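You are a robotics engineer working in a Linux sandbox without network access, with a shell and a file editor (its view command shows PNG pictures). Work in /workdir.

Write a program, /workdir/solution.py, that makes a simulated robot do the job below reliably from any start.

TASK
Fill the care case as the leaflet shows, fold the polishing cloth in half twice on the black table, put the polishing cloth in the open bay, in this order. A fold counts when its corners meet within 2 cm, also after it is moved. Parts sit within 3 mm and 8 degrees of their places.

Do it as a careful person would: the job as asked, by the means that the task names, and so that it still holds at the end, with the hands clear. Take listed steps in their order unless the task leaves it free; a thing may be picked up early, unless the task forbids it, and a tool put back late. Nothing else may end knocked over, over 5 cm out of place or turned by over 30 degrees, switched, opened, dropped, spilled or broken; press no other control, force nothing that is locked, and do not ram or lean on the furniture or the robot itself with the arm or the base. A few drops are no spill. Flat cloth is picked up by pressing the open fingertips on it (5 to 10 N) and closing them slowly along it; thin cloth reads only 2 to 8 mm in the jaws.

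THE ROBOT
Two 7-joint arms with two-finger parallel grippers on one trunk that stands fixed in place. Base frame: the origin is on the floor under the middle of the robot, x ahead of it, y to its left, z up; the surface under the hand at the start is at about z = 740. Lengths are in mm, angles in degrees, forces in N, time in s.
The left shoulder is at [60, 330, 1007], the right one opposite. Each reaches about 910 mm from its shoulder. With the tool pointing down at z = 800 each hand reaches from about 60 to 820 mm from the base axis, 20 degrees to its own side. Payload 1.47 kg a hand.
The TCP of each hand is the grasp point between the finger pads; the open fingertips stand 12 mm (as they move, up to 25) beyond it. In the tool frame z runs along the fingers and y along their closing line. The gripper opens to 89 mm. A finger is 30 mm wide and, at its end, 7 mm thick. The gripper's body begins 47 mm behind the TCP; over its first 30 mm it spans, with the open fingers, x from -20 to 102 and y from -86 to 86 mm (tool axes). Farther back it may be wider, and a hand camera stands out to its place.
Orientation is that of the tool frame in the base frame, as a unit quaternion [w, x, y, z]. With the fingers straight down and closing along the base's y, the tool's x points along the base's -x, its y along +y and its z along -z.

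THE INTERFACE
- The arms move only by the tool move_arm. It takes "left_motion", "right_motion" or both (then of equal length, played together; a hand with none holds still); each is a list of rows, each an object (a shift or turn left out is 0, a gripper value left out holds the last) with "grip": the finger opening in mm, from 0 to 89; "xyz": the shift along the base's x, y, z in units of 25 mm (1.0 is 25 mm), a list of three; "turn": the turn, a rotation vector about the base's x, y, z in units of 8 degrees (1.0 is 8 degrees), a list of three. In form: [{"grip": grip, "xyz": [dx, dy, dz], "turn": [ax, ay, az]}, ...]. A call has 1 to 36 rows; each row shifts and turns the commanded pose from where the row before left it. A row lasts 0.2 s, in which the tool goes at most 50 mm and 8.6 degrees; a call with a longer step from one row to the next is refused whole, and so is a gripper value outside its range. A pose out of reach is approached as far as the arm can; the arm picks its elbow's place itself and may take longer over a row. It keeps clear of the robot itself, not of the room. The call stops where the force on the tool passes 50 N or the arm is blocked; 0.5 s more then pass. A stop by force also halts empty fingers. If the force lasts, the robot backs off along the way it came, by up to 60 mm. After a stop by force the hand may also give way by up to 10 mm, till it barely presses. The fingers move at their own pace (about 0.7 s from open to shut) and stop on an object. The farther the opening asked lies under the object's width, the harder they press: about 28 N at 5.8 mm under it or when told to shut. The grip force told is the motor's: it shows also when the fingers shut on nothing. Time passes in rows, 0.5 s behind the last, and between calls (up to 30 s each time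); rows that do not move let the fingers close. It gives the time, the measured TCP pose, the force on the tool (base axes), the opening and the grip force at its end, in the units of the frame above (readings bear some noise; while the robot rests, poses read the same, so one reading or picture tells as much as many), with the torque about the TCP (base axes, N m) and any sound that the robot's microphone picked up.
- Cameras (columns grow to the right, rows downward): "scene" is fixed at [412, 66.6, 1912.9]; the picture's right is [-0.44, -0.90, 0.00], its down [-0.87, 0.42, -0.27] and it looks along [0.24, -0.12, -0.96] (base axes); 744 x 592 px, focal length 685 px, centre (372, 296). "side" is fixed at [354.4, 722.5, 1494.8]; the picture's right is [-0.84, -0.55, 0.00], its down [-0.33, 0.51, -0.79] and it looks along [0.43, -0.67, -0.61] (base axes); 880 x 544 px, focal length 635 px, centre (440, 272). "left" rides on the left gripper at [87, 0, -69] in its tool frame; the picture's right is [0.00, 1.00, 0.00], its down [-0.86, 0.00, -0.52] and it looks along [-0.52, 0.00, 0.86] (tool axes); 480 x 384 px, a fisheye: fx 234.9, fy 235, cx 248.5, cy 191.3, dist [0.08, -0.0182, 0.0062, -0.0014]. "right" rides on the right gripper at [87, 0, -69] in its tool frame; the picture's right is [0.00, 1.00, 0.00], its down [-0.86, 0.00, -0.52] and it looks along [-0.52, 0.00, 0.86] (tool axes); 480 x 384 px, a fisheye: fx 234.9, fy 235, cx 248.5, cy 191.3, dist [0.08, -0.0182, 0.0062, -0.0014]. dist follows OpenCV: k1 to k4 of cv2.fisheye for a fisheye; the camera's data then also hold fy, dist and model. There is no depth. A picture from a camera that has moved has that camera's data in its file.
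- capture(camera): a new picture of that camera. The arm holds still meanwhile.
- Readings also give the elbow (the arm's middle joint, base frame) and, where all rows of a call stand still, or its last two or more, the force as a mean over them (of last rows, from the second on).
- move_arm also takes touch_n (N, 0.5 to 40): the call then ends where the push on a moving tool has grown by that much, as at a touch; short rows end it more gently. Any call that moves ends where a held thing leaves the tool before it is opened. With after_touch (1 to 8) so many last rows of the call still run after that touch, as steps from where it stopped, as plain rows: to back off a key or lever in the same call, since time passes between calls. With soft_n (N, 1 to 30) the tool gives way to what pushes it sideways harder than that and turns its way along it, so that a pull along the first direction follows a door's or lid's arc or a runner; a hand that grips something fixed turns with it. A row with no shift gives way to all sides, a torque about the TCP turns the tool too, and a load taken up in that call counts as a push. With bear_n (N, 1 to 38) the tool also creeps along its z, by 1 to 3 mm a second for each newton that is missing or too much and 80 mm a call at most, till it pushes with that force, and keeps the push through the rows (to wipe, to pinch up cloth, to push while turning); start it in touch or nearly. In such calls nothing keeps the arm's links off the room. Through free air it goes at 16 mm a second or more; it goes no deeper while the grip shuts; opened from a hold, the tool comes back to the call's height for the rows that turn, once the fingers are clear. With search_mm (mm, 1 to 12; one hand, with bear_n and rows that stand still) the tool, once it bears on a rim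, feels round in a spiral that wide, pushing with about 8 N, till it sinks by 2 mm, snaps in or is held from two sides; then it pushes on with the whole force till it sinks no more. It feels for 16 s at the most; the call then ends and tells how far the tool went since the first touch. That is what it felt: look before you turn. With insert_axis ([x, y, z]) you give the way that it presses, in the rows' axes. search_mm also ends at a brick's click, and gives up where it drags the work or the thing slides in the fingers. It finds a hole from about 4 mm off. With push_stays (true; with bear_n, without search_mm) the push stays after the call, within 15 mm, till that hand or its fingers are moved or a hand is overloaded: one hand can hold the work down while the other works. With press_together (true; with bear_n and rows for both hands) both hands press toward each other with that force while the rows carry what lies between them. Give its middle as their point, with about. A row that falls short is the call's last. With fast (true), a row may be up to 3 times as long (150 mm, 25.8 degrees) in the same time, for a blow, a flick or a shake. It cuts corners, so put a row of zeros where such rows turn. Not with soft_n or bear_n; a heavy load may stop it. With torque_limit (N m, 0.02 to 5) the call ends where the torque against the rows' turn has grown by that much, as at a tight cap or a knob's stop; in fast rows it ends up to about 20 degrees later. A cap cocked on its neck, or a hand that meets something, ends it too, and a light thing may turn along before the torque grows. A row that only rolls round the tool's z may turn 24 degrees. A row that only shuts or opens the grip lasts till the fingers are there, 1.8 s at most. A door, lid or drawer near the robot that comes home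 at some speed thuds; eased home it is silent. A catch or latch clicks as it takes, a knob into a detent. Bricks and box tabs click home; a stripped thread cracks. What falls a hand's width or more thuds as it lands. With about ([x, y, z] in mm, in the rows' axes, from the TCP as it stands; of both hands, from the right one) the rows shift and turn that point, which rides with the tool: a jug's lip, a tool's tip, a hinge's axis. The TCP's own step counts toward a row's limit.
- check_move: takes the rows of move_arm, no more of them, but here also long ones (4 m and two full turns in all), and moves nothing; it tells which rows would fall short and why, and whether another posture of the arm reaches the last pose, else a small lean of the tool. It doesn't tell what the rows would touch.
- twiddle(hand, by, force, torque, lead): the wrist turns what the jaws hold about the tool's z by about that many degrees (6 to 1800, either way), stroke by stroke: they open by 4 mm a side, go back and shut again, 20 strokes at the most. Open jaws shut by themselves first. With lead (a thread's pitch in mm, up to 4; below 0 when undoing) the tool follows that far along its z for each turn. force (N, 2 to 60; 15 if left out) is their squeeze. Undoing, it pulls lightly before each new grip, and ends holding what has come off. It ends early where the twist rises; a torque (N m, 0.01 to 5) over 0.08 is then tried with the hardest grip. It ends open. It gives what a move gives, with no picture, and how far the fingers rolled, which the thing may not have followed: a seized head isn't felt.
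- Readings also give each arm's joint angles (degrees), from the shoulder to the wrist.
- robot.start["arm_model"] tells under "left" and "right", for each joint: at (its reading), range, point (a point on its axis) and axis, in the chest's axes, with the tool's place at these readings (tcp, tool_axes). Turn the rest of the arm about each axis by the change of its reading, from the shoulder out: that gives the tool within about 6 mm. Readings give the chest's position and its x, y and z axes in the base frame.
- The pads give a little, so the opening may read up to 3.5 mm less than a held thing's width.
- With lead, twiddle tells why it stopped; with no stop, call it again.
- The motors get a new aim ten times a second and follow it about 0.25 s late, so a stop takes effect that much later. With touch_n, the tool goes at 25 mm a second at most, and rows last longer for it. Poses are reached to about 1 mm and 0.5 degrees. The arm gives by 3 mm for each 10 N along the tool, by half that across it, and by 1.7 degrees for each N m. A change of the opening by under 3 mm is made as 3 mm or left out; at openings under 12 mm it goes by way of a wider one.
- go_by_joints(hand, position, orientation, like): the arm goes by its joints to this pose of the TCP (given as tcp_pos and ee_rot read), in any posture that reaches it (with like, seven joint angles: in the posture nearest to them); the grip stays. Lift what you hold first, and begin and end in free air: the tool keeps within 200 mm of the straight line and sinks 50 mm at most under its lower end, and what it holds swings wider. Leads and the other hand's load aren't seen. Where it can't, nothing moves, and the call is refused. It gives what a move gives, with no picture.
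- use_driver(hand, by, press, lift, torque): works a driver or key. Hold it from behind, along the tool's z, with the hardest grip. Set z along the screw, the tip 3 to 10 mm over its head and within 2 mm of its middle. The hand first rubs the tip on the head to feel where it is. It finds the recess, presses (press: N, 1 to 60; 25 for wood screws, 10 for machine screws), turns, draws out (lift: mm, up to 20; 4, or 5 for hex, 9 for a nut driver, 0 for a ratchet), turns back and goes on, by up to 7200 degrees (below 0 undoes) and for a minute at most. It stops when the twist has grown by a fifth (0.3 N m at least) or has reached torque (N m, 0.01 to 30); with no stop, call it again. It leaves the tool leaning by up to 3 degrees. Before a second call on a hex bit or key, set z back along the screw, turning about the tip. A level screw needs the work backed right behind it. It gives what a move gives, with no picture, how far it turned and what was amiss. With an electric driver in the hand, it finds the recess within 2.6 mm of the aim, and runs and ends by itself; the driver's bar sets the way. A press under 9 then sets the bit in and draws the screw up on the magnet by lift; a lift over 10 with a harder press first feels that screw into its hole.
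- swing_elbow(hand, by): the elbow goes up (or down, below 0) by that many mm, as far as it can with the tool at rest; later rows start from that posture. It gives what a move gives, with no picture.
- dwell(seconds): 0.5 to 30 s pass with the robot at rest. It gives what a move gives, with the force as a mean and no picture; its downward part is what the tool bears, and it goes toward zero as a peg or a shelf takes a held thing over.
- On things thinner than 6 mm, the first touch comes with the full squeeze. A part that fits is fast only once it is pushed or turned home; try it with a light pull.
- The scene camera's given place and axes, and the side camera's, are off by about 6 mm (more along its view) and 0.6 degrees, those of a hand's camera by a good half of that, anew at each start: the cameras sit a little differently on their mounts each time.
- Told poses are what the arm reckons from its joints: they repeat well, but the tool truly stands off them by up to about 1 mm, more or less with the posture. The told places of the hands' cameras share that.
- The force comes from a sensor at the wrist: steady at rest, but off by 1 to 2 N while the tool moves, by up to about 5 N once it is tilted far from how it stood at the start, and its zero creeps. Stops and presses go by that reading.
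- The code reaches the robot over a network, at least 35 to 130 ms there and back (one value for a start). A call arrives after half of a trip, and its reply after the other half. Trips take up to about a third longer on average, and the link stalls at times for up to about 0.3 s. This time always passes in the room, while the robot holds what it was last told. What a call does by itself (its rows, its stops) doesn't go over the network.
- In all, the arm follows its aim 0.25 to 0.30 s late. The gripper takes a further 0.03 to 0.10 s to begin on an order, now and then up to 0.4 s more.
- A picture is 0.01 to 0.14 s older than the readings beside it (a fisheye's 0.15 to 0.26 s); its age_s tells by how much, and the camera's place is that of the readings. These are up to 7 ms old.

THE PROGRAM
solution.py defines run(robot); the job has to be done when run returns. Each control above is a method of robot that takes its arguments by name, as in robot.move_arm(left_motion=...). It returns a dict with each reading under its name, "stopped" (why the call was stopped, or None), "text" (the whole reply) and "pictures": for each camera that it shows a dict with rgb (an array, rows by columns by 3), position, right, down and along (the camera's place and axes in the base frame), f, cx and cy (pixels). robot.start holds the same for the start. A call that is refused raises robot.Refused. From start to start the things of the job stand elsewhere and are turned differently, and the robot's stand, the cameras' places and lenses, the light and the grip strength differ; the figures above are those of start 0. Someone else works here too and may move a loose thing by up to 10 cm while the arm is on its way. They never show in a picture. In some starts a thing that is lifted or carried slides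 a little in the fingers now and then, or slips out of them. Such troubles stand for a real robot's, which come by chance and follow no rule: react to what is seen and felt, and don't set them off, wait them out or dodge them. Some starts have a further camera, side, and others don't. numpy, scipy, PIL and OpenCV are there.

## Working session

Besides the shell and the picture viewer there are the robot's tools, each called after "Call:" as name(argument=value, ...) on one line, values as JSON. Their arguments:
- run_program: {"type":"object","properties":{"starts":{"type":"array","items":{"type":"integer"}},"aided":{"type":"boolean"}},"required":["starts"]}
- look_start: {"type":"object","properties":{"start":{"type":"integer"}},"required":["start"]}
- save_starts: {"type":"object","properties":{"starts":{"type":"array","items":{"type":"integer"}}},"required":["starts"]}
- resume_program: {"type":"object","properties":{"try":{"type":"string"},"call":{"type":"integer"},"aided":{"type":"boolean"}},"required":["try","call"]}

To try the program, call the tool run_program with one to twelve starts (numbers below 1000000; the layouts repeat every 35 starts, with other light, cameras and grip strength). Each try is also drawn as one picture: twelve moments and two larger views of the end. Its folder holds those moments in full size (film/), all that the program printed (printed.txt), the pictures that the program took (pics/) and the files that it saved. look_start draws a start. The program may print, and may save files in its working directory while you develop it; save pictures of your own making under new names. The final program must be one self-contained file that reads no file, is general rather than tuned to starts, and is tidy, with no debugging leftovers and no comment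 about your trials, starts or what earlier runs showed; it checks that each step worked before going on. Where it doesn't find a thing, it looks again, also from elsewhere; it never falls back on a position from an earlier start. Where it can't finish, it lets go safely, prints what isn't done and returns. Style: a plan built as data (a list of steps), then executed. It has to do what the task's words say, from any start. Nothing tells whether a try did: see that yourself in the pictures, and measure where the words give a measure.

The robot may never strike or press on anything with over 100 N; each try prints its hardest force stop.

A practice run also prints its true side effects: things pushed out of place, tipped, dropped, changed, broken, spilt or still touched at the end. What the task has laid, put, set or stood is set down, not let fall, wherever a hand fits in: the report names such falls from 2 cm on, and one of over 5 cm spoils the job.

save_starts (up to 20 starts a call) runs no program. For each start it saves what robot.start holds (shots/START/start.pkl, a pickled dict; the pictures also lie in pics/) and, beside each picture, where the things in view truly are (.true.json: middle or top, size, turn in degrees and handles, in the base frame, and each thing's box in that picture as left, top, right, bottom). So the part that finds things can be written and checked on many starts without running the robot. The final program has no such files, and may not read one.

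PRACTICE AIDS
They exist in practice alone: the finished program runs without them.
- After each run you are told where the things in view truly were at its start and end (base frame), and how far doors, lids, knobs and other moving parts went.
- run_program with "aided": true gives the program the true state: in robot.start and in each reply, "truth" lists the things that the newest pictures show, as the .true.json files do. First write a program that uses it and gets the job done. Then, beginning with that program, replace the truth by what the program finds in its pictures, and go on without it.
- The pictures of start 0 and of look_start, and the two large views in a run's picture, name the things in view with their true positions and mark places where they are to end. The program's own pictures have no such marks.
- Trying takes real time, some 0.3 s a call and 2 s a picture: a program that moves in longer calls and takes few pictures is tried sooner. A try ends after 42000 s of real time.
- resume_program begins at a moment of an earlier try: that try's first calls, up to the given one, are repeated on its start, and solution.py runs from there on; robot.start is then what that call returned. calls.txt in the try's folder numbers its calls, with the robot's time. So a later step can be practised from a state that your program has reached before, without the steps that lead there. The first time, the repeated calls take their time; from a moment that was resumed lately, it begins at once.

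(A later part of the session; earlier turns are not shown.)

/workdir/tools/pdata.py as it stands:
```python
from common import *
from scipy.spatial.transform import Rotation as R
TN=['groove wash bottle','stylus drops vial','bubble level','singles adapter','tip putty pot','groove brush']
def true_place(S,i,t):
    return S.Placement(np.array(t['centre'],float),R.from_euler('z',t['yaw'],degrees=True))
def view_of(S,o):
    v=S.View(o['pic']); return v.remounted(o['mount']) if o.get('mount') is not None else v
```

View /workdir/runs/025_start186/film.png

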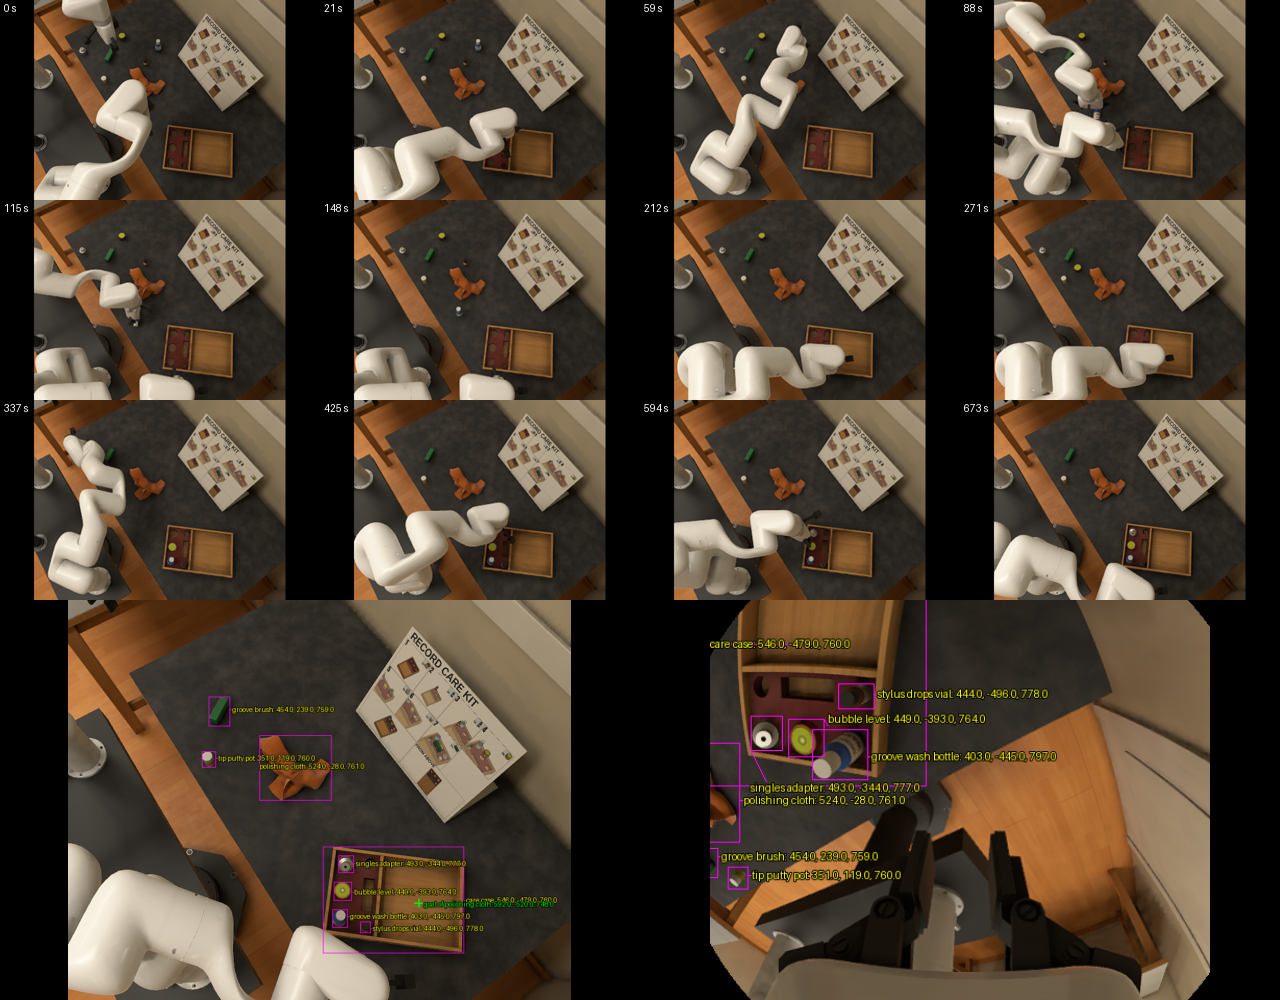

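```bash
cd /workdir; sed -n 172,245p runs/025_start186/log.txt | sed 's/\[\[490.*//' | cut -c1-200; cat tools/common.py; cat tools/t_fall.py | head -60
```

```text
  [356.2 r1080] sink r [492.2,-362.6,818.0] y79 l30 F[0.3,0.4,-0.8] g21.6 J[-97,65,82,132,-47,51,-62] stopped in row 3 (right hand): the force on the tool changed by as much as was asked; the commande
  [357.5 r1084] sink r [495.2,-364.4,820.6] y78 l30 F[0.3,0.2,-1.1] g21.6 J[-97,65,83,132,-47,51,-63]  
  [358.7 r1089] sink r [495.8,-363.8,818.1] y78 l30 F[0.5,0.4,-0.8] g21.6 J[-96,65,82,132,-47,51,-63] stopped in row 3 (right hand): the force on the tool changed by as much as was asked; the commande
  [360.0 r1093] sink r [492.2,-361.4,821.0] y78 l30 F[0.4,0.3,-1.1] g21.6 J[-97,65,83,133,-47,51,-62]  
  [361.3 r1098] sink r [492.5,-361.1,817.6] y78 l30 F[0.2,0.3,-0.5] g21.6 J[-97,65,82,133,-47,50,-62] stopped in row 3 (right hand): the force on the tool changed by as much as was asked; the commande
  [362.5 r1102] sink r [495.7,-362.1,820.7] y78 l30 F[0.0,0.4,-1.1] g21.6 J[-96,65,83,132,-47,51,-62]  
  [363.8 r1107] sink r [496.1,-362.0,817.8] y78 l30 F[0.0,0.2,-0.1] g21.6 J[-96,65,82,132,-47,50,-63] stopped in row 3 (right hand): the force on the tool changed by as much as was asked; the commande
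  [365.0 r1111] sink r [491.4,-365.3,820.9] y78 l30 F[0.5,0.5,-1.2] g21.6 J[-98,65,83,132,-46,51,-63]  
  [366.4 r1117] sink r [492.2,-366.1,816.1] y78 l30 F[0.4,0.1,-1.0] g21.6 J[-97,65,82,132,-47,50,-63] stopped in row 4 (right hand): the force on the tool changed by as much as was asked; the commande
  [367.6 r1121] sink r [495.1,-366.8,820.7] y78 l30 F[0.6,0.4,-1.2] g21.6 J[-97,65,83,132,-46,51,-63]  
  [368.9 r1125] sink r [495.7,-366.7,817.6] y78 l30 F[0.2,0.4,-0.3] g21.6 J[-97,65,82,132,-46,51,-63] stopped in row 3 (right hand): the force on the tool changed by as much as was asked; the commande
  [370.1 r1130] sink r [492.8,-359.1,820.9] y78 l30 F[0.6,0.2,-1.4] g21.6 J[-97,64,83,133,-46,50,-62]  
  [371.4 r1134] sink r [492.8,-359.5,817.4] y78 l30 F[0.2,-0.2,-0.3] g21.6 J[-96,64,82,133,-46,50,-63] stopped in row 3 (right hand): the force on the tool changed by as much as was asked; the command
  [372.6 r1139] sink r [496.1,-360.2,820.7] y78 l30 F[0.6,0.3,-1.3] g21.6 J[-96,64,82,132,-46,50,-63]  
  [373.8 r1143] sink r [496.0,-360.1,817.7] y78 l30 F[0.3,0.0,0.0] g21.6 J[-96,64,82,132,-46,50,-63] stopped in row 3 (right hand): the force on the tool changed by as much as was asked; the commanded
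  [375.7 r1150] sink r [492.9,-368.4,822.0] y78 l30 F[0.5,-0.4,-0.2] g16.9 J[-98,64,83,132,-46,51,-64] stopped in row 3 (right hand): the held thing left the tool; the commanded pose is now the measur
SAYS seat the singles adapter: stopped in row 3 (right hand): the held thing left the tool; the commanded pose is now the measured one
  [376.7 r1154] let_go r [492.9,-368.3,822.0] y78 l30 F[0.6,0.3,-0.5] g28.3 J[-98,64,83,132,-46,51,-64]  
  [378.1 r1157] rise r [493.4,-368.0,886.1] y78 l30 F[0.4,0.2,-0.6] g28.9 J[-101,62,93,130,-39,58,-63]  
DID seat the singles adapter t378 r1157
  [379.5 r1160] rise r [493.3,-368.6,900.9] y78 l30 F[0.4,0.3,-0.5] g28.9 J[-102,62,95,130,-37,60,-63]  
  [383.2 r1167] look_from r [427.6,-362.4,981.3] y-5 l15 F[0.5,0.2,0.1] g88.9 J[-140,42,140,146,-34,57,27]  
  pic 35 right views_of_table
  [389.4 r1185] fly r [492.3,-352.5,853.4] y-47 l0 F[0.8,0.2,-0.1] g88.9 J[-127,-5,124,134,6,43,40]  
  pic 36 right measure
  [393.2 r1195] fly r [493.0,-352.5,854.0] y-127 l0 F[0.5,0.2,-0.1] g88.9 J[-121,-6,118,134,7,43,119]  
  pic 37 right measure
  [399.2 r1211] fly r [514.4,-330.6,833.3] y-131 l54 F[1.2,0.7,-0.3] g28.1 J[-129,-55,130,88,2,93,131]  
  [400.2 r1214] trim r [514.9,-329.7,832.4] y-131 l54 F[1.2,0.8,-0.2] g28.1 J[-129,-55,130,88,2,92,131]  
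  [401.2 r1216] trim r [514.4,-330.7,832.3] y-131 l54 F[1.2,0.8,-0.2] g28.1 J[-129,-55,130,88,2,92,131]  
  [403.3 r1222] take r [514.2,-330.8,799.4] y-131 l54 F[1.0,0.9,-0.2] g28.1 J[-131,-58,132,88,3,90,132]  
  [404.3 r1226] take r [514.8,-329.0,800.5] y-131 l54 F[1.2,3.5,1.9] g16.1 J[-131,-58,132,87,3,90,132]  
SAYS seat the singles adapter: the fingers closed without the singles adapter
  [405.4 r1229] let_go r [514.6,-331.5,799.4] y-131 l54 F[1.2,0.7,0.0] g28.1 J[-131,-58,132,88,3,90,132]  
  [406.8 r1232] rise r [514.6,-330.4,879.8] y-131 l54 F[1.0,0.8,-0.3] g28.1 J[-128,-51,128,87,-1,97,130]  
DID seat the singles adapter t407 r1232
  [408.1 r1236] rise r [514.3,-330.4,893.7] y-131 l54 F[1.3,0.8,-0.2] g28.1 J[-128,-50,128,86,-2,98,129]  
  [413.1 r1248] look_from r [447.9,-331.0,980.4] y0 l15 F[0.2,0.3,0.4] g88.9 J[-124,43,132,143,-40,59,31]  
  pic 38 right views_of_table
  [424.9 r1280] fly r [495.2,-351.6,853.2] y-80 l0 F[0.6,0.4,-0.1] g88.9 J[-114,-9,110,134,12,44,68]  
  pic 39 right measure
  [428.7 r1289] fly r [495.0,-351.6,853.6] y0 l0 F[0.8,0.3,0.0] g88.9 J[-121,-6,118,134,8,43,-9]  
  pic 40 right measure
SAYS seat the singles adapter: no hand can take the singles adapter where it is
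  [441.2 r1325] let_go r [495.1,-351.7,853.6] y0 l0 F[0.8,0.3,0.1] g88.9 J[-121,-6,118,134,8,43,-9]  
  [442.5 r1328] rise r [495.2,-351.4,890.0] y0 l0 F[0.5,0.3,-0.2] g88.9 J[-118,2,116,132,-2,49,-1]  
DID seat the singles adapter t442 r1328
  [443.7 r1330] rise r [495.0,-352.3,904.3] y0 l0 F[0.7,0.3,-0.1] g88.9 J[-123,4,121,130,-5,52,0]  
  [445.6 r1334] look_from r [425.7,-348.8,980.8] y-3 l15 F[0.4,0.2,0.2] g88.9 J[-141,41,143,147,-32,56,25]  
  pic 41 right views_of_table
  [452.8 r1354] fly r [494.4,-354.3,853.4] y0 l0 F[0.7,0.4,0.2] g88.9 J[-120,-7,116,134,9,44,-10]  
  pic 42 right measure
  [456.6 r1364] fly r [494.4,-353.7,853.7] y80 l0 F[0.9,0.3,-0.1] g88.9 J[-127,-6,123,134,7,43,-88]  
  pic 43 right measure
SAYS seat the singles adapter: no hand can take the singles adapter where it is
  [467.7 r1396] let_go r [494.4,-353.8,853.7] y80 l0 F[0.8,0.2,0.0] g88.9 J[-127,-6,123,134,7,43,-89]  
  [468.9 r1399] rise r [494.5,-354.0,889.9] y80 l0 F[0.8,0.3,-0.1] g88.9 J[-124,2,121,131,-2,49,-82]  
DID seat the singles adapter t469 r1399
  [470.1 r1402] rise r [494.4,-353.6,904.3] y80 l0 F[0.9,0.3,0.0] g88.9 J[-124,4,121,130,-4,52,-80]  
  [473.6 r1410] look_from r [426.4,-348.0,981.0] y-3 l15 F[0.4,0.3,0.2] g88.9 J[-144,39,146,148,-28,54,22]  
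  pic 44 right views_of_table
  [479.6 r1426] fly r [492.7,-352.5,854.1] y-80 l0 F[0.5,0.3,0.1] g88.9 J[-140,-4,137,134,3,43,75]  
  pic 45 right measure
  [483.3 r1437] fly r [492.5,-352.6,854.2] y0 l0 F[0.8,0.3,0.1] g88.9 J[-145,-3,142,134,3,43,-5]  
  pic 46 right measure
  [487.2 r1447] fly r [490.3,-350.4,841.7] y0 l0 F[0.7,0.3,0.1] g46.0 J[-144,-5,142,135,4,41,-6]  
  [488.9 r1450] take r [490.2,-350.2,819.5] y0 l0 F[0.8,0.3,0.1] g46.0 J[-144,-8,142,136,8,37,-9]  
  [490.1 r1453] take r [491.5,-353.1,821.7] y-0 l1 F[1.3,-3.9,3.4] g16.9 J[-144,-8,141,136,8,37,-9]  
SAYS seat the singles adapter: the fingers closed without the singles adapter
  [491.6 r1457] let_go r [491.4,-353.0,821.6] y-0 l1 F[0.8,0.2,0.1] g29.1 J[-144,-8,141,136,8,37,-9]  
  [493.0 r1460] rise r [490.0,-350.5,890.4] y0 l0 F[0.6,0.4,0.1] g29.1 J[-140,2,137,132,-2,49,-1]  
DID seat the singles adapter t493 r1460
  [494.2 r1463] rise r [490.8,-349.9,905.2] y0 l0 F[0.5,0.3,0.0] g29.1 J[-139,4,137,131,-4,52,0]  
  [495.9 r1467] look_from r [424.3,-347.1,982.2] y-3 l15 F[0.3,0.5,0.2] g88.9 J[-146,39,147,148,-28,54,22]  
import pickle, json, glob, os, numpy as np, cv2
def load(s): return pickle.load(open(f'/workdir/shots/{s}/start.pkl','rb'))
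def truth(s):
    out={}
    for f in sorted(glob.glob(f'/workdir/shots/{s}/pics/*.true.json')):
        for t in json.load(open(f))['things']: out.setdefault(t['name'],t)
    return out
def save(name,rgb): cv2.imwrite('/workdir/view/'+name,np.ascontiguousarray(rgb[...,::-1]))
def tile(ims,n):
    h=max(i.shape[0] for i in ims); w=max(i.shape[1] for i in ims)
    r=(len(ims)+n-1)//n
    o=np.zeros((r*h,n*w,3),np.uint8)
    for k,i in enumerate(ims): o[k//n*h:k//n*h+i.shape[0],k%n*w:k%n*w+i.shape[1]]=i
    return o
def label(im,t):
    im=np.ascontiguousarray(im).copy(); cv2.putText(im,str(t),(5,22),0,0.7,(255,255,0),2); return im
def pics(run,pat='*'):
    return sorted(f for f in glob.glob(f'/workdir/runs/{run}/pics/{pat}.png'))
def rd(f): return cv2.imread(f)[...,::-1].copy()
def pic(f):
    p=json.load(open(f[:-4]+'.json')); p['rgb']=rd(f); return p
def zoom(im,k): return cv2.resize(im,None,fx=k,fy=k,interpolation=cv2.INTER_CUBIC if k>1 else cv2.INTER_AREA)
def nm(f): return os.path.basename(f)[:-4]
def obs(run):
    out=[]
    for f in sorted(glob.glob(f'/workdir/runs/{run}/obs/*.pkl')):
        o=pickle.load(open(f,'rb')); o['pic']['rgb']=rd(f'/workdir/runs/{run}/pics/'+o['file']); o['k']=int(f[-7:-4]); o['run']=run
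        o['T']={t['name']:t for t in o['truth']}; out.append(o)
    return out
def runs(n): return sorted((os.path.basename(p) for p in glob.glob(f'/workdir/runs/{n:03d}_*')),key=lambda r:int(r.split('start')[1].split('_')[0]))
def src(*names):
    import types,sys
    m=types.ModuleType('S'); sys.modules['S']=m
    for f in sorted(glob.glob('/workdir/src/*.py')):
        if not names or os.path.basename(f)[0] in names: exec(compile(open(f).read(),f,'exec'),m.__dict__)
    return m
def top(S,o,half=220,cell=1.0,z=743,centre=None,mark=True,gamma=.8):
    v=S.View(o['pic']); c=o['T'].get('polishing cloth')
    if o.get('mount') is not None: v=v.remounted(o['mount'])
    g=S.Grid(centre if centre is not None else c['centre'],half,cell)
    im=v.sample(S.at(g.xy,z)); im=((im/255.)**gamma*255).astype(np.uint8)
    if mark and c:
        for i,p in enumerate(c['own_corners']):
            u=g.pixel(v.on_level(v.project(p),z)).astype(int); cv2.circle(im,tuple(u.tolist()),4,(0,255,255),1); cv2.putText(im,str(i),tuple((u+5).tolist()),0,.4,(0,255,255))
    return label(im,f"{o['run'].split('start')[1]}:{o['k']} {o['tag']}")
from mock import *
from pdata import *
import time
S=src(); rng=np.random.default_rng(1)
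for n in map(int,sys.argv[1:]):
    M,W=bench(S,n); K=S.Kit(W); T=M.T
    view=S.View(M.start['pictures']['scene']); o,_=S.find_cloth(view,W.room,752,3.0); K.heap=S.heap_points(o)
    for i,p in enumerate(S.PARTS):
        if TN[i] in T: K.note(p,true_place(S,i,T[TN[i]]))
    for i,p in enumerate(S.PARTS):
        if p not in K.places: continue
        keep=K.places[p]; out=[]
        for kind,xy in (('table',keep.pos[:2]),('cloth',K.heap[:,:2].mean(0)),('bay',W.room.case.to_room([0.,-61]))):
            for tilt in (90,90,180):
                if tilt==180 and i<2: continue
                t0=time.time(); K.note(p,p.resting(xy,W.room.support(xy,p)+3*(kind=='cloth'),rng.uniform(0,360),tilt))
                out.append(f"{kind[0]}{tilt}:")
                try:
                    for _ in range(5):
                        t=K.plan(p); out[-1]+=f"{t.hand[0]}{t.grip.pitch}>"; K.note(p,t.put.placement)
                        if t.put.placement.tilt<1: break
                    else: out[-1]+='LOOP'
                except S.Trouble: out[-1]+='NONE'
                out[-1]+=f'({time.time()-t0:.0f})'
        K.note(p,keep); print(n,p.name,*out,flush=True)
```

```bash
cd /workdir; cat src/a_base.py | sed -n 1,195p
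```

```text
"""Fill the record care case, fold the polishing cloth twice and lay it in the open bay.

Lengths are in mm, angles in degrees, forces in N; places are in the robot's base frame.
"""
import copy
import itertools
from collections.abc import Callable
from dataclasses import dataclass, field, replace
from functools import cached_property, partial

import cv2
import numpy as np
from scipy import ndimage
from scipy.optimize import least_squares
from scipy.spatial import KDTree
from scipy.spatial.transform import Rotation

HANDS = ("left", "right")
OTHER = {"left": "right", "right": "left"}
SIDE = {"left": 1.0, "right": -1.0}
OPEN = 89.0


class Trouble(Exception):
    """A step did not work; the message says what was seen or felt."""


# ---------------------------------------------------------------- geometry

def norm(v):
    return float(np.linalg.norm(v))


def unit(v):
    return np.asarray(v, float) / max(norm(v), 1e-9)


def heading(degrees):
    return np.array([np.cos(np.radians(degrees)), np.sin(np.radians(degrees))])


def bearing(v):
    return float(np.degrees(np.arctan2(v[1], v[0])))


def wrap(degrees, period=360.0):
    return (degrees + period / 2) % period - period / 2


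def across(v):
    return np.array([-v[1], v[0]])


def at(xy, z):
    """Points of the plane, raised to the height z."""
    xy = np.asarray(xy, float)[..., :2]
    return np.concatenate([xy, np.broadcast_to(z, xy.shape[:-1])[..., None]], -1)


def tip_length(gap):
    """How far the fingertips stand beyond the TCP; they swing on a 55 mm link."""
    return -30.0 + float(np.sqrt(55.0 ** 2 - (gap / 2 - 9.0) ** 2))


@dataclass(frozen=True)
class Pose:
    """A TCP place, the bearing of the tool's camera side, and the lean of the fingers.

    The lean is a level vector: the way the fingers point, as long as their angle to the plumb line.
    """
    pos: np.ndarray
    yaw: float
    lean: np.ndarray = field(default_factory=lambda: np.zeros(2))

    @property
    def rot(self):
        upright = Rotation.from_euler("xz", [180.0, self.yaw], degrees=True)
        return Rotation.from_rotvec([self.lean[1], -self.lean[0], 0.0], degrees=True) * upright

    @property
    def axes(self):
        return self.rot.as_matrix()

    @classmethod
    def of(cls, pos, rot, yaw_near):
        finger = rot.apply([0.0, 0.0, 1.0])
        lean = unit(finger[:2]) * np.degrees(np.arccos(np.clip(-finger[2], -1, 1)))
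        upright = Rotation.from_rotvec([-lean[1], lean[0], 0.0], degrees=True) * rot
        yaw = yaw_near + wrap(bearing(upright.apply([1.0, 0.0, 0.0])) - yaw_near)
        return cls(np.array(pos, float), yaw, lean)

    @classmethod
    def by_tip(cls, tip, yaw, lean=(0.0, 0.0), gap=0.0):
        """The pose that puts the middle of the fingertips at tip."""
        pose = cls(np.asarray(tip, float), yaw, np.asarray(lean, float))
        return pose.shifted(-tip_length(gap) * pose.axes[:, 2])

    def tip(self, gap=0.0):
        return self.pos + tip_length(gap) * self.axes[:, 2]

    def shifted(self, by):
        return replace(self, pos=self.pos + by)

    def raised(self, by):
        return self.shifted([0.0, 0.0, by])

    def at_height(self, z):
        return replace(self, pos=at(self.pos, z))

    def toward(self, other, share):
        return Pose(self.pos + share * (other.pos - self.pos), self.yaw + share * (other.yaw - self.yaw),
                    self.lean + share * (other.lean - self.lean))


class View:
    """One picture with its camera."""

    def __init__(self, picture):
        self.rgb = np.asarray(picture["rgb"])
        self.pos = np.array(picture["position"], float)
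        axes = np.array([picture[k] for k in ("right", "down", "along")], float).T
        self.axes = Rotation.from_matrix(axes).as_matrix()
        self.focal = np.array([picture["f"], picture.get("fy", picture["f"])], float)
        self.centre = np.array([picture["cx"], picture["cy"]], float)
        self.dist = np.array(picture["dist"], float) if picture.get("model") == "fisheye" else None

    def remounted(self, fix):
        """The same picture with its camera shifted (mm) and turned (degrees) about its own axes."""
        view = copy.copy(self)
        view.pos = self.pos + self.axes @ fix[:3]
        view.axes = self.axes @ Rotation.from_rotvec(fix[3:], degrees=True).as_matrix()
        return view

    def _bend(self, angle):
        return angle * np.polyval([*self.dist[::-1], 1.0], angle ** 2)

    def project(self, points):
        local = (np.asarray(points, float) - self.pos) @ self.axes
        if self.dist is None:
            return self.centre + self.focal * local[..., :2] / np.maximum(local[..., 2:], 1e-3)
        off = np.maximum(np.linalg.norm(local[..., :2], axis=-1, keepdims=True), 1e-9)
        angle = np.minimum(np.arctan2(off, local[..., 2:]), 1.5)
        return self.centre + self.focal * local[..., :2] / off * self._bend(angle)

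    def open_at(self, pixels):
        """Whether pixels lie in the picture; in a hand's picture, above or between the open fingers."""
        size = np.array(self.rgb.shape[1::-1])
        inside = ((pixels > 4.0) & (pixels < size - 5.0)).all(-1)
        if self.dist is None:
            return inside
        aside, down = np.moveaxis((pixels - self.centre) / self.focal, -1, 0)
        return inside & (down < np.where(np.abs(aside) < 0.28, 0.55, 0.16)) & (np.hypot(aside, down) < 1.17)

    def shows(self, points):
        return self.open_at(self.project(points))

    def rays(self, pixels):
        flat = (np.asarray(pixels, float) - self.centre) / self.focal
        off = np.maximum(np.linalg.norm(flat, axis=-1, keepdims=True), 1e-9)
        if self.dist is None:
            angle = np.arctan(off)
        else:
            angles = np.linspace(0.0, 1.5, 1000)
            angle = np.interp(off, self._bend(angles), angles)
        return np.concatenate([flat / off * np.sin(angle), np.cos(angle)], -1) @ self.axes.T

    def on_level(self, pixels, z):
        rays = self.rays(pixels)
        return self.pos + rays * (z - self.pos[2]) / np.minimum(rays[..., 2:], -1e-3)

    def sample(self, points, image=None):
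        """The picture's values at a grid of points in the room; zero outside the picture."""
        pixels = self.project(points).astype(np.float32)
        return cv2.remap(self.rgb if image is None else image, pixels[..., 0], pixels[..., 1], cv2.INTER_LINEAR)


class Grid:
    """A level raster as seen from above, with x upward and y to the left."""

    def __init__(self, centre, half, cell):
        self.cell = cell
        self.corner = np.asarray(centre, float)[:2] + half
        self.shape = tuple(int(n) for n in np.broadcast_to(half, 2) * 2 / cell)
        self.xy = self.place(np.stack(np.indices(self.shape)[::-1], -1))

    def place(self, pixels):
        return self.corner - np.asarray(pixels, float)[..., ::-1] * self.cell

    def pixel(self, xy):
        return ((self.corner - np.asarray(xy, float)[..., :2]) / self.cell)[..., ::-1]

    def read(self, image, xy, outside=0.0):
        pixels = self.pixel(xy)
        return ndimage.map_coordinates(np.asarray(image, np.float32), np.atleast_2d(pixels).T[::-1], order=1,
                                       cval=outside).T.reshape(pixels.shape[:-1])
```

```bash
cd /workdir; sed -n 95,172p runs/025_start186/log.txt | sed 's/\[\[490.*//; s/stopped in row \([0-9]*\) (.* hand): the force on.*/TOUCH/' | cut -c1-150; cat tools/pdata.py; sed -n 1,80p tools/mock.py
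```

```text
  [205.8 r626] take r [600.6,78.7,791.5] y30 l0 F[0.3,0.0,0.3] g21.6 J[22,56,25,66,-23,63,18]  
  [207.2 r631] carry r [600.3,79.1,816.4] y30 l0 F[0.0,-0.1,-0.3] g21.6 J[22,54,25,65,-23,66,18]  
  [212.1 r646] carry r [444.7,-505.8,850.9] y-26 l0 F[0.4,0.2,-0.2] g21.6 J[-27,1,2,136,0,43,2]  
  pic 24 right insert
  [213.4 r651] lower r [445.3,-505.8,833.8] y-26 l0 F[0.2,0.3,-0.1] g21.6 J[-27,4,2,137,0,39,2]  
  [214.4 r654] trim r [445.9,-504.8,832.1] y-26 l0 F[0.2,0.0,-0.3] g21.6 J[-27,4,2,137,0,40,2]  
  [215.4 r657] trim r [445.1,-505.6,833.1] y-26 l0 F[0.1,-0.1,-0.2] g21.6 J[-27,3,2,137,0,39,2]  
  [217.1 r663] lower r [445.0,-505.2,808.1] y-26 l0 F[0.2,0.1,0.0] g21.6 J[-26,7,2,138,0,35,2]  
  [218.7 r666] release r [445.0,-505.3,808.1] y-26 l0 F[0.2,0.2,0.2] g26.8 J[-26,7,2,138,0,35,2]  
  [220.1 r670] release r [444.5,-505.4,862.6] y-26 l0 F[0.0,0.0,-0.2] g26.8 J[-26,0,2,136,0,44,2]  
  [222.2 r675] fly r [408.3,-408.2,916.8] y-13 l15 F[0.1,0.1,0.4] g88.9 J[-21,-29,9,158,8,37,-5]  
  pic 25 right check_case
  [224.8 r682] fly r [445.6,-505.0,858.6] y-26 l0 F[0.3,0.2,0.1] g0.0 J[-30,0,5,136,0,44,2]  
  [227.0 r689] pressed_home r [445.1,-505.6,833.1] y-26 l0 F[0.4,0.0,0.6] g0.0 J[-29,4,5,137,-1,39,2] TOUCH
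  [228.1 r692] pressed_home r [445.2,-504.6,861.9] y-26 l0 F[0.3,0.2,0.0] g0.0 J[-29,0,5,136,0,44,2]  
DID seat the drops vial t228 r692
  [235.8 r715] fly l [583.0,312.8,834.0] y40 l0 F[-0.4,-0.2,0.5] g88.9 J[9,20,-7,114,3,46,40]  
  pic 26 left measure
  [239.7 r726] fly l [582.7,312.8,834.3] y-40 l0 F[-0.6,0.1,0.3] g88.9 J[-3,20,5,115,-2,45,-37]  
  pic 27 left measure
  [246.0 r748] fly l [580.3,313.2,805.2] y-0 l0 F[-0.3,0.1,0.6] g66.0 J[3,22,-1,116,1,41,1]  
  [247.0 r751] trim l [581.2,313.8,805.7] y-0 l0 F[-0.5,-0.2,0.5] g66.0 J[3,22,-1,116,1,41,1]  
  [248.7 r755] take l [580.9,314.0,782.5] y-0 l0 F[-0.5,-0.1,0.2] g66.0 J[3,25,-1,116,1,38,1]  
  [250.6 r761] take l [581.6,313.6,782.8] y-0 l0 F[-0.1,-0.1,0.3] g41.6 J[3,25,-1,116,1,38,1]  
  [252.0 r767] carry l [580.8,313.6,808.0] y-0 l0 F[-0.4,-0.2,-1.7] g41.6 J[3,22,-1,116,1,42,1]  
  [254.6 r776] carry l [449.3,139.6,807.7] y-24 l0 F[-0.2,-0.1,-1.6] g41.6 J[16,9,10,136,-3,35,4]  
  [255.5 r779] lower l [449.4,140.0,802.6] y-24 l0 F[-0.4,0.0,-1.6] g41.6 J[16,9,10,136,-3,35,4]  
  [257.3 r785] lower l [449.3,140.0,783.0] y-24 l0 F[-0.4,-0.1,-1.4] g41.6 J[16,12,10,136,-4,31,5] TOUCH
  [258.3 r788] release l [449.4,139.9,783.1] y-24 l0 F[-0.4,0.0,0.5] g55.1 J[16,12,10,136,-4,31,5]  
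  [259.6 r791] release l [449.3,139.9,826.4] y-24 l0 F[-0.3,0.2,0.2] g55.1 J[16,6,10,135,-2,38,3]  
DID seat the bubble level t260 r791
  [267.5 r816] rise l [449.7,139.8,923.9] y-24 l0 F[0.0,0.0,0.1] g55.1 J[16,-4,10,129,1,55,1]  
  [270.7 r824] park l [330.6,570.9,979.6] y30 l0 F[-0.2,-0.3,0.1] g55.1 J[-17,-23,-22,136,-9,66,-3]  
  [275.0 r834] fly r [449.1,140.3,833.7] y-30 l0 F[0.5,0.1,0.3] g88.9 J[25,40,33,90,-24,58,94]  
  pic 28 right measure
  [279.1 r844] fly r [448.8,141.2,833.8] y51 l0 F[0.6,0.2,0.3] g88.9 J[16,45,46,89,-36,62,21]  
  pic 29 right measure
  [285.8 r863] fly r [455.6,145.1,804.4] y45 l16 F[1.0,0.2,0.2] g65.5 J[29,61,40,59,-31,86,19]  
  [286.9 r865] trim r [455.6,144.9,804.4] y45 l16 F[1.0,0.2,0.1] g65.5 J[29,61,40,59,-31,86,19]  
  [288.6 r868] take r [455.0,144.3,781.7] y45 l16 F[0.9,0.0,0.1] g65.5 J[29,62,39,60,-32,84,19]  
  [290.3 r873] take r [455.1,144.5,781.7] y45 l16 F[1.2,0.4,0.3] g42.1 J[29,62,39,60,-32,84,19]  
  [291.8 r878] carry r [455.2,144.5,806.7] y45 l16 F[0.8,0.2,-1.9] g42.1 J[29,61,40,59,-31,86,19]  
  [296.3 r893] carry r [455.1,-406.4,841.6] y-27 l16 F[1.0,0.1,-2.0] g42.1 J[-46,11,35,126,-3,60,17]  
  pic 30 right insert
  [297.5 r897] lower r [455.3,-406.4,823.8] y-27 l16 F[0.9,0.2,-2.3] g42.1 J[-46,13,34,127,-4,58,18]  
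  [298.5 r901] trim r [456.1,-405.7,823.2] y-26 l16 F[0.8,0.1,-2.2] g42.1 J[-46,14,34,126,-4,58,17]  
  [299.6 r904] trim r [455.9,-405.9,824.2] y-27 l16 F[0.9,0.1,-2.2] g42.1 J[-46,13,34,127,-4,58,18]  
  [301.4 r911] lower r [455.7,-405.8,795.9] y-27 l16 F[1.0,0.3,-2.0] g42.1 J[-44,17,32,128,-7,54,19]  
  [302.4 r914] release r [455.7,-406.0,796.0] y-26 l16 F[1.0,0.1,-0.1] g47.3 J[-44,17,32,128,-7,54,19]  
  [303.6 r917] release r [456.2,-405.8,833.6] y-26 l16 F[0.9,0.1,-0.2] g47.3 J[-45,12,34,126,-3,59,17]  
  [306.2 r923] fly r [408.0,-408.5,917.3] y-13 l15 F[0.5,0.3,0.6] g88.9 J[-39,-32,28,157,23,39,-17]  
  pic 31 right check_case
  [309.2 r933] fly r [442.6,-399.0,833.7] y-26 l16 F[1.0,0.4,-0.2] g0.0 J[-48,9,36,130,-2,58,16]  
  [311.4 r940] pressed_home r [443.1,-398.9,808.1] y-26 l16 F[0.9,0.0,0.1] g0.0 J[-46,13,35,130,-4,54,18] TOUCH
  [312.4 r944] pressed_home r [443.1,-399.6,837.3] y-26 l16 F[1.1,0.2,-0.5] g0.0 J[-47,9,35,129,-2,59,16]  
DID seat the bubble level t312 r944
  [319.4 r964] fly r [329.3,347.2,831.3] y-60 l30 F[0.4,0.3,-0.1] g88.9 J[51,46,21,87,-44,24,158]  
  pic 32 right measure
  [326.5 r982] fly r [329.5,347.3,831.6] y-220 l30 F[0.3,0.4,-0.5] g88.9 J[34,56,48,85,-72,37,-30]  
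  pic 33 right measure
  [331.6 r997] fly r [333.6,347.6,812.1] y75 l30 F[0.7,0.6,0.1] g46.0 J[33,57,44,85,-61,28,27]  
  [332.7 r999] trim r [334.6,347.6,812.3] y75 l30 F[0.5,0.3,-0.3] g46.0 J[33,57,45,85,-61,28,27]  
  [333.7 r1002] trim r [334.1,347.7,812.2] y75 l30 F[0.5,0.3,-0.2] g46.0 J[33,58,45,84,-60,29,26]  
  [335.3 r1005] take r [333.5,347.5,789.7] y75 l30 F[0.5,0.3,-0.4] g46.0 J[34,60,43,84,-62,27,27]  
  [337.1 r1011] take r [334.2,348.1,793.2] y75 l30 F[0.1,-1.1,3.9] g22.1 J[34,60,44,84,-61,27,26]  
  [338.6 r1017] carry r [334.1,348.1,814.7] y75 l30 F[0.3,0.5,-1.3] g22.1 J[33,57,45,84,-59,30,25]  
  [344.1 r1037] carry r [493.1,-362.0,849.2] y79 l30 F[0.4,0.2,-1.1] g22.1 J[-98,65,88,131,-44,55,-62]  
  pic 34 right insert
  [345.3 r1043] lower r [493.1,-362.1,831.6] y79 l30 F[0.4,0.5,-1.2] g22.1 J[-97,65,85,132,-46,53,-62]  
  [346.3 r1046] trim r [493.8,-362.5,831.3] y79 l30 F[0.3,0.4,-1.2] g22.1 J[-98,66,85,132,-47,52,-62]  
  [347.4 r1049] trim r [493.3,-362.9,832.3] y79 l30 F[0.4,0.5,-1.2] g22.1 J[-98,65,85,132,-46,53,-62]  
  [349.0 r1054] lower r [493.8,-362.1,818.4] y79 l30 F[0.5,0.7,-0.1] g22.1 J[-97,66,82,132,-48,51,-62] TOUCH
  [350.0 r1058] sink r [493.5,-365.0,821.0] y78 l30 F[0.6,0.3,-1.2] g22.1 J[-97,66,83,132,-47,52,-62]  
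  [351.3 r1062] sink r [493.8,-364.2,817.9] y79 l30 F[0.4,0.5,-0.3] g22.1 J[-97,66,82,132,-47,51,-62] TOUCH
  [352.5 r1066] sink r [493.8,-360.4,821.0] y78 l30 F[0.3,0.0,-1.3] g22.1 J[-97,65,83,132,-47,51,-62]  
  [353.8 r1071] sink r [494.1,-360.3,818.1] y78 l30 F[0.3,0.0,-0.4] g22.1 J[-96,65,82,132,-47,50,-62] TOUCH
  [355.0 r1075] sink r [491.5,-363.0,820.5] y78 l30 F[0.6,0.3,-1.2] g22.1 J[-97,65,83,133,-47,51,-62]  
  [356.2 r1080] sink r [492.2,-362.6,818.0] y79 l30 F[0.3,0.4,-0.8] g21.6 J[-97,65,82,132,-47,51,-62] TOUCH
from common import *
from scipy.spatial.transform import Rotation as R
TN=['groove wash bottle','stylus drops vial','bubble level','singles adapter','tip putty pot','groove brush']
def true_place(S,i,t):
    return S.Placement(np.array(t['centre'],float),R.from_euler('z',t['yaw'],degrees=True))
def view_of(S,o):
    v=S.View(o['pic']); return v.remounted(o['mount']) if o.get('mount') is not None else v
import sys; sys.path.insert(0,'/workdir/tools')
from common import *
import traceback, json
from scipy.spatial.transform import Rotation as R
A=np.array
class Mock:
    class Refused(Exception): pass
    def __init__(s,S,n):
        s.S=S; s.start=load(n); s.now={k:v for k,v in s.start.items() if k!='pictures'}; s.T=truth(n); s.poly=None; s.bench=None; s.warn={}; s.t=0; s.held=2.5; s.but=()
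        s.p={h:A(s.now[h+'_tcp_pos'],float) for h in S.HANDS}; s.r={h:R.from_quat(np.roll(s.now[h+'_ee_rot'],-1)) for h in S.HANDS}; s.yaw=None
    def w(s,what,v):
        who=[f.name for f in traceback.extract_stack() if 'src/' in f.filename and f.name not in('move','_play','send','<genexpr>','carry','carry_both','press','rise','approach','rub','set_grip','work','follow','<dictcomp>')][-1:]; who=who[0] if who else 'carry'
        k=(what,who); s.warn[k]=max(s.warn.get(k,-1e9),round(float(v)))
    def move_arm(s,left_motion=None,right_motion=None,**o):
        S=s.S; rows={h:m for h,m in zip(S.HANDS,(left_motion,right_motion)) if m}; n=len(next(iter(rows.values()))); assert 1<=n<=36 and all(len(m)==n for m in rows.values()),n
        stopped=None; B=s.bench.body
        if s.yaw is None: s.yaw={h:B.aim[h].yaw for h in S.HANDS}
        for i in range(n):
            for h,m in rows.items():
                d=A(m[i].get('xyz',[0,0,0]))*25; t=A(m[i].get('turn',[0,0,0]))*8; k=3 if o.get('fast') else 1
                if np.linalg.norm(d)>50*k or np.linalg.norm(t)>8.6*k: s.w('ROW too long',max(np.linalg.norm(d),np.linalg.norm(t)))
                s.p[h]=s.p[h]+d; s.r[h]=R.from_rotvec(t,degrees=True)*s.r[h]
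                if 'grip' in m[i]: assert 0<=m[i]['grip']<=89; s.now[h+"_finger_gap"]=max(m[i]["grip"],s.held*(m[0]["grip"]>20 and len(m)>3))
            P={h:S.Pose.of(s.p[h],s.r[h],s.yaw[h]) for h in S.HANDS}; s.yaw={h:P[h].yaw for h in P}
            for h in rows:
                st=B.stretch(h,P[h]); g=s.now[h+'_finger_gap']
                if st>640 or st<200: s.w(h+' stretch',st)
                if abs(P[h].yaw-B.outward(h,P[h].pos))>170: s.w(h+' roll',abs(P[h].yaw-B.outward(h,P[h].pos)))
                if s.bench.room and s.bench.clearance(P[h],g,s.but)<0: s.w(h+' hits',-s.bench.clearance(P[h],g,s.but)); os.environ.get('V') and print('hit',h,P[h].pos.round(),round(P[h].yaw),P[h].lean.round())
                if P[h].tip(g)[2]<736: s.w(h+' low',740-P[h].tip(g)[2])
            if not B.apart(P,s.now['left_finger_gap']): s.w('close',1); os.environ.get('V') and print('close',[(P[h].pos.round(),round(P[h].yaw),P[h].lean.round()) for h in P])
            s.t+=.2
            if 'touch_n' in o and s.touch(P): stopped='as much as was asked'; break
        s.t+=.6
        for h in S.HANDS: s.now[h+'_tcp_pos']=s.p[h].tolist(); s.now[h+'_ee_rot']=np.roll(s.r[h].as_quat(),1).tolist()
        return {**s.now,'stopped':stopped,'text':'','time':s.t}
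    def check_move(s,**k): return {'text':'every row is in reach'}
    def go_by_joints(s,**k): raise s.Refused()
    def touch(s,P): return np.linalg.norm(P['left'].tip()-P['right'].tip())>258
    def capture(s,camera):
        p=dict(s.start['pictures'][camera]); S=s.S
        if camera!='scene':
            M=s.r[camera].as_matrix(); p.update(position=s.p[camera]+M@[87,0,-69],right=M@[0,1,0],down=M@[-.857,0,-.515],along=M@[-.515,0,.857])
        v=S.View(p); H,W=v.rgb.shape[:2]; im=np.zeros((H,W,3),np.uint8)+A([54,49,42],np.uint8)
        ring=np.concatenate([np.linspace(a,b,30) for a,b in zip(s.poly,np.roll(s.poly,-1,0))])
        cv2.fillPoly(im,[(v.project(S.at(ring,743))*16).astype(np.int32)],(190,100,45),cv2.LINE_AA,4); p['rgb']=im
        return {'pictures':{camera:p}}
def bench(S,n):
    M=Mock(S,n); W=S.Bench(M); M.bench=W; T=M.T; tb=T['black table']['top']; c=T['care case']
    W.room=None; room=S.find_room(S.View(M.start['pictures']['scene'])); room.near=tb[0]-355; room.case=S.Frame(A(c['centre'][:2]),c['yaw'])
    W.things['case']=S.rim_points(room.case); W.room=room
    return M,W
```

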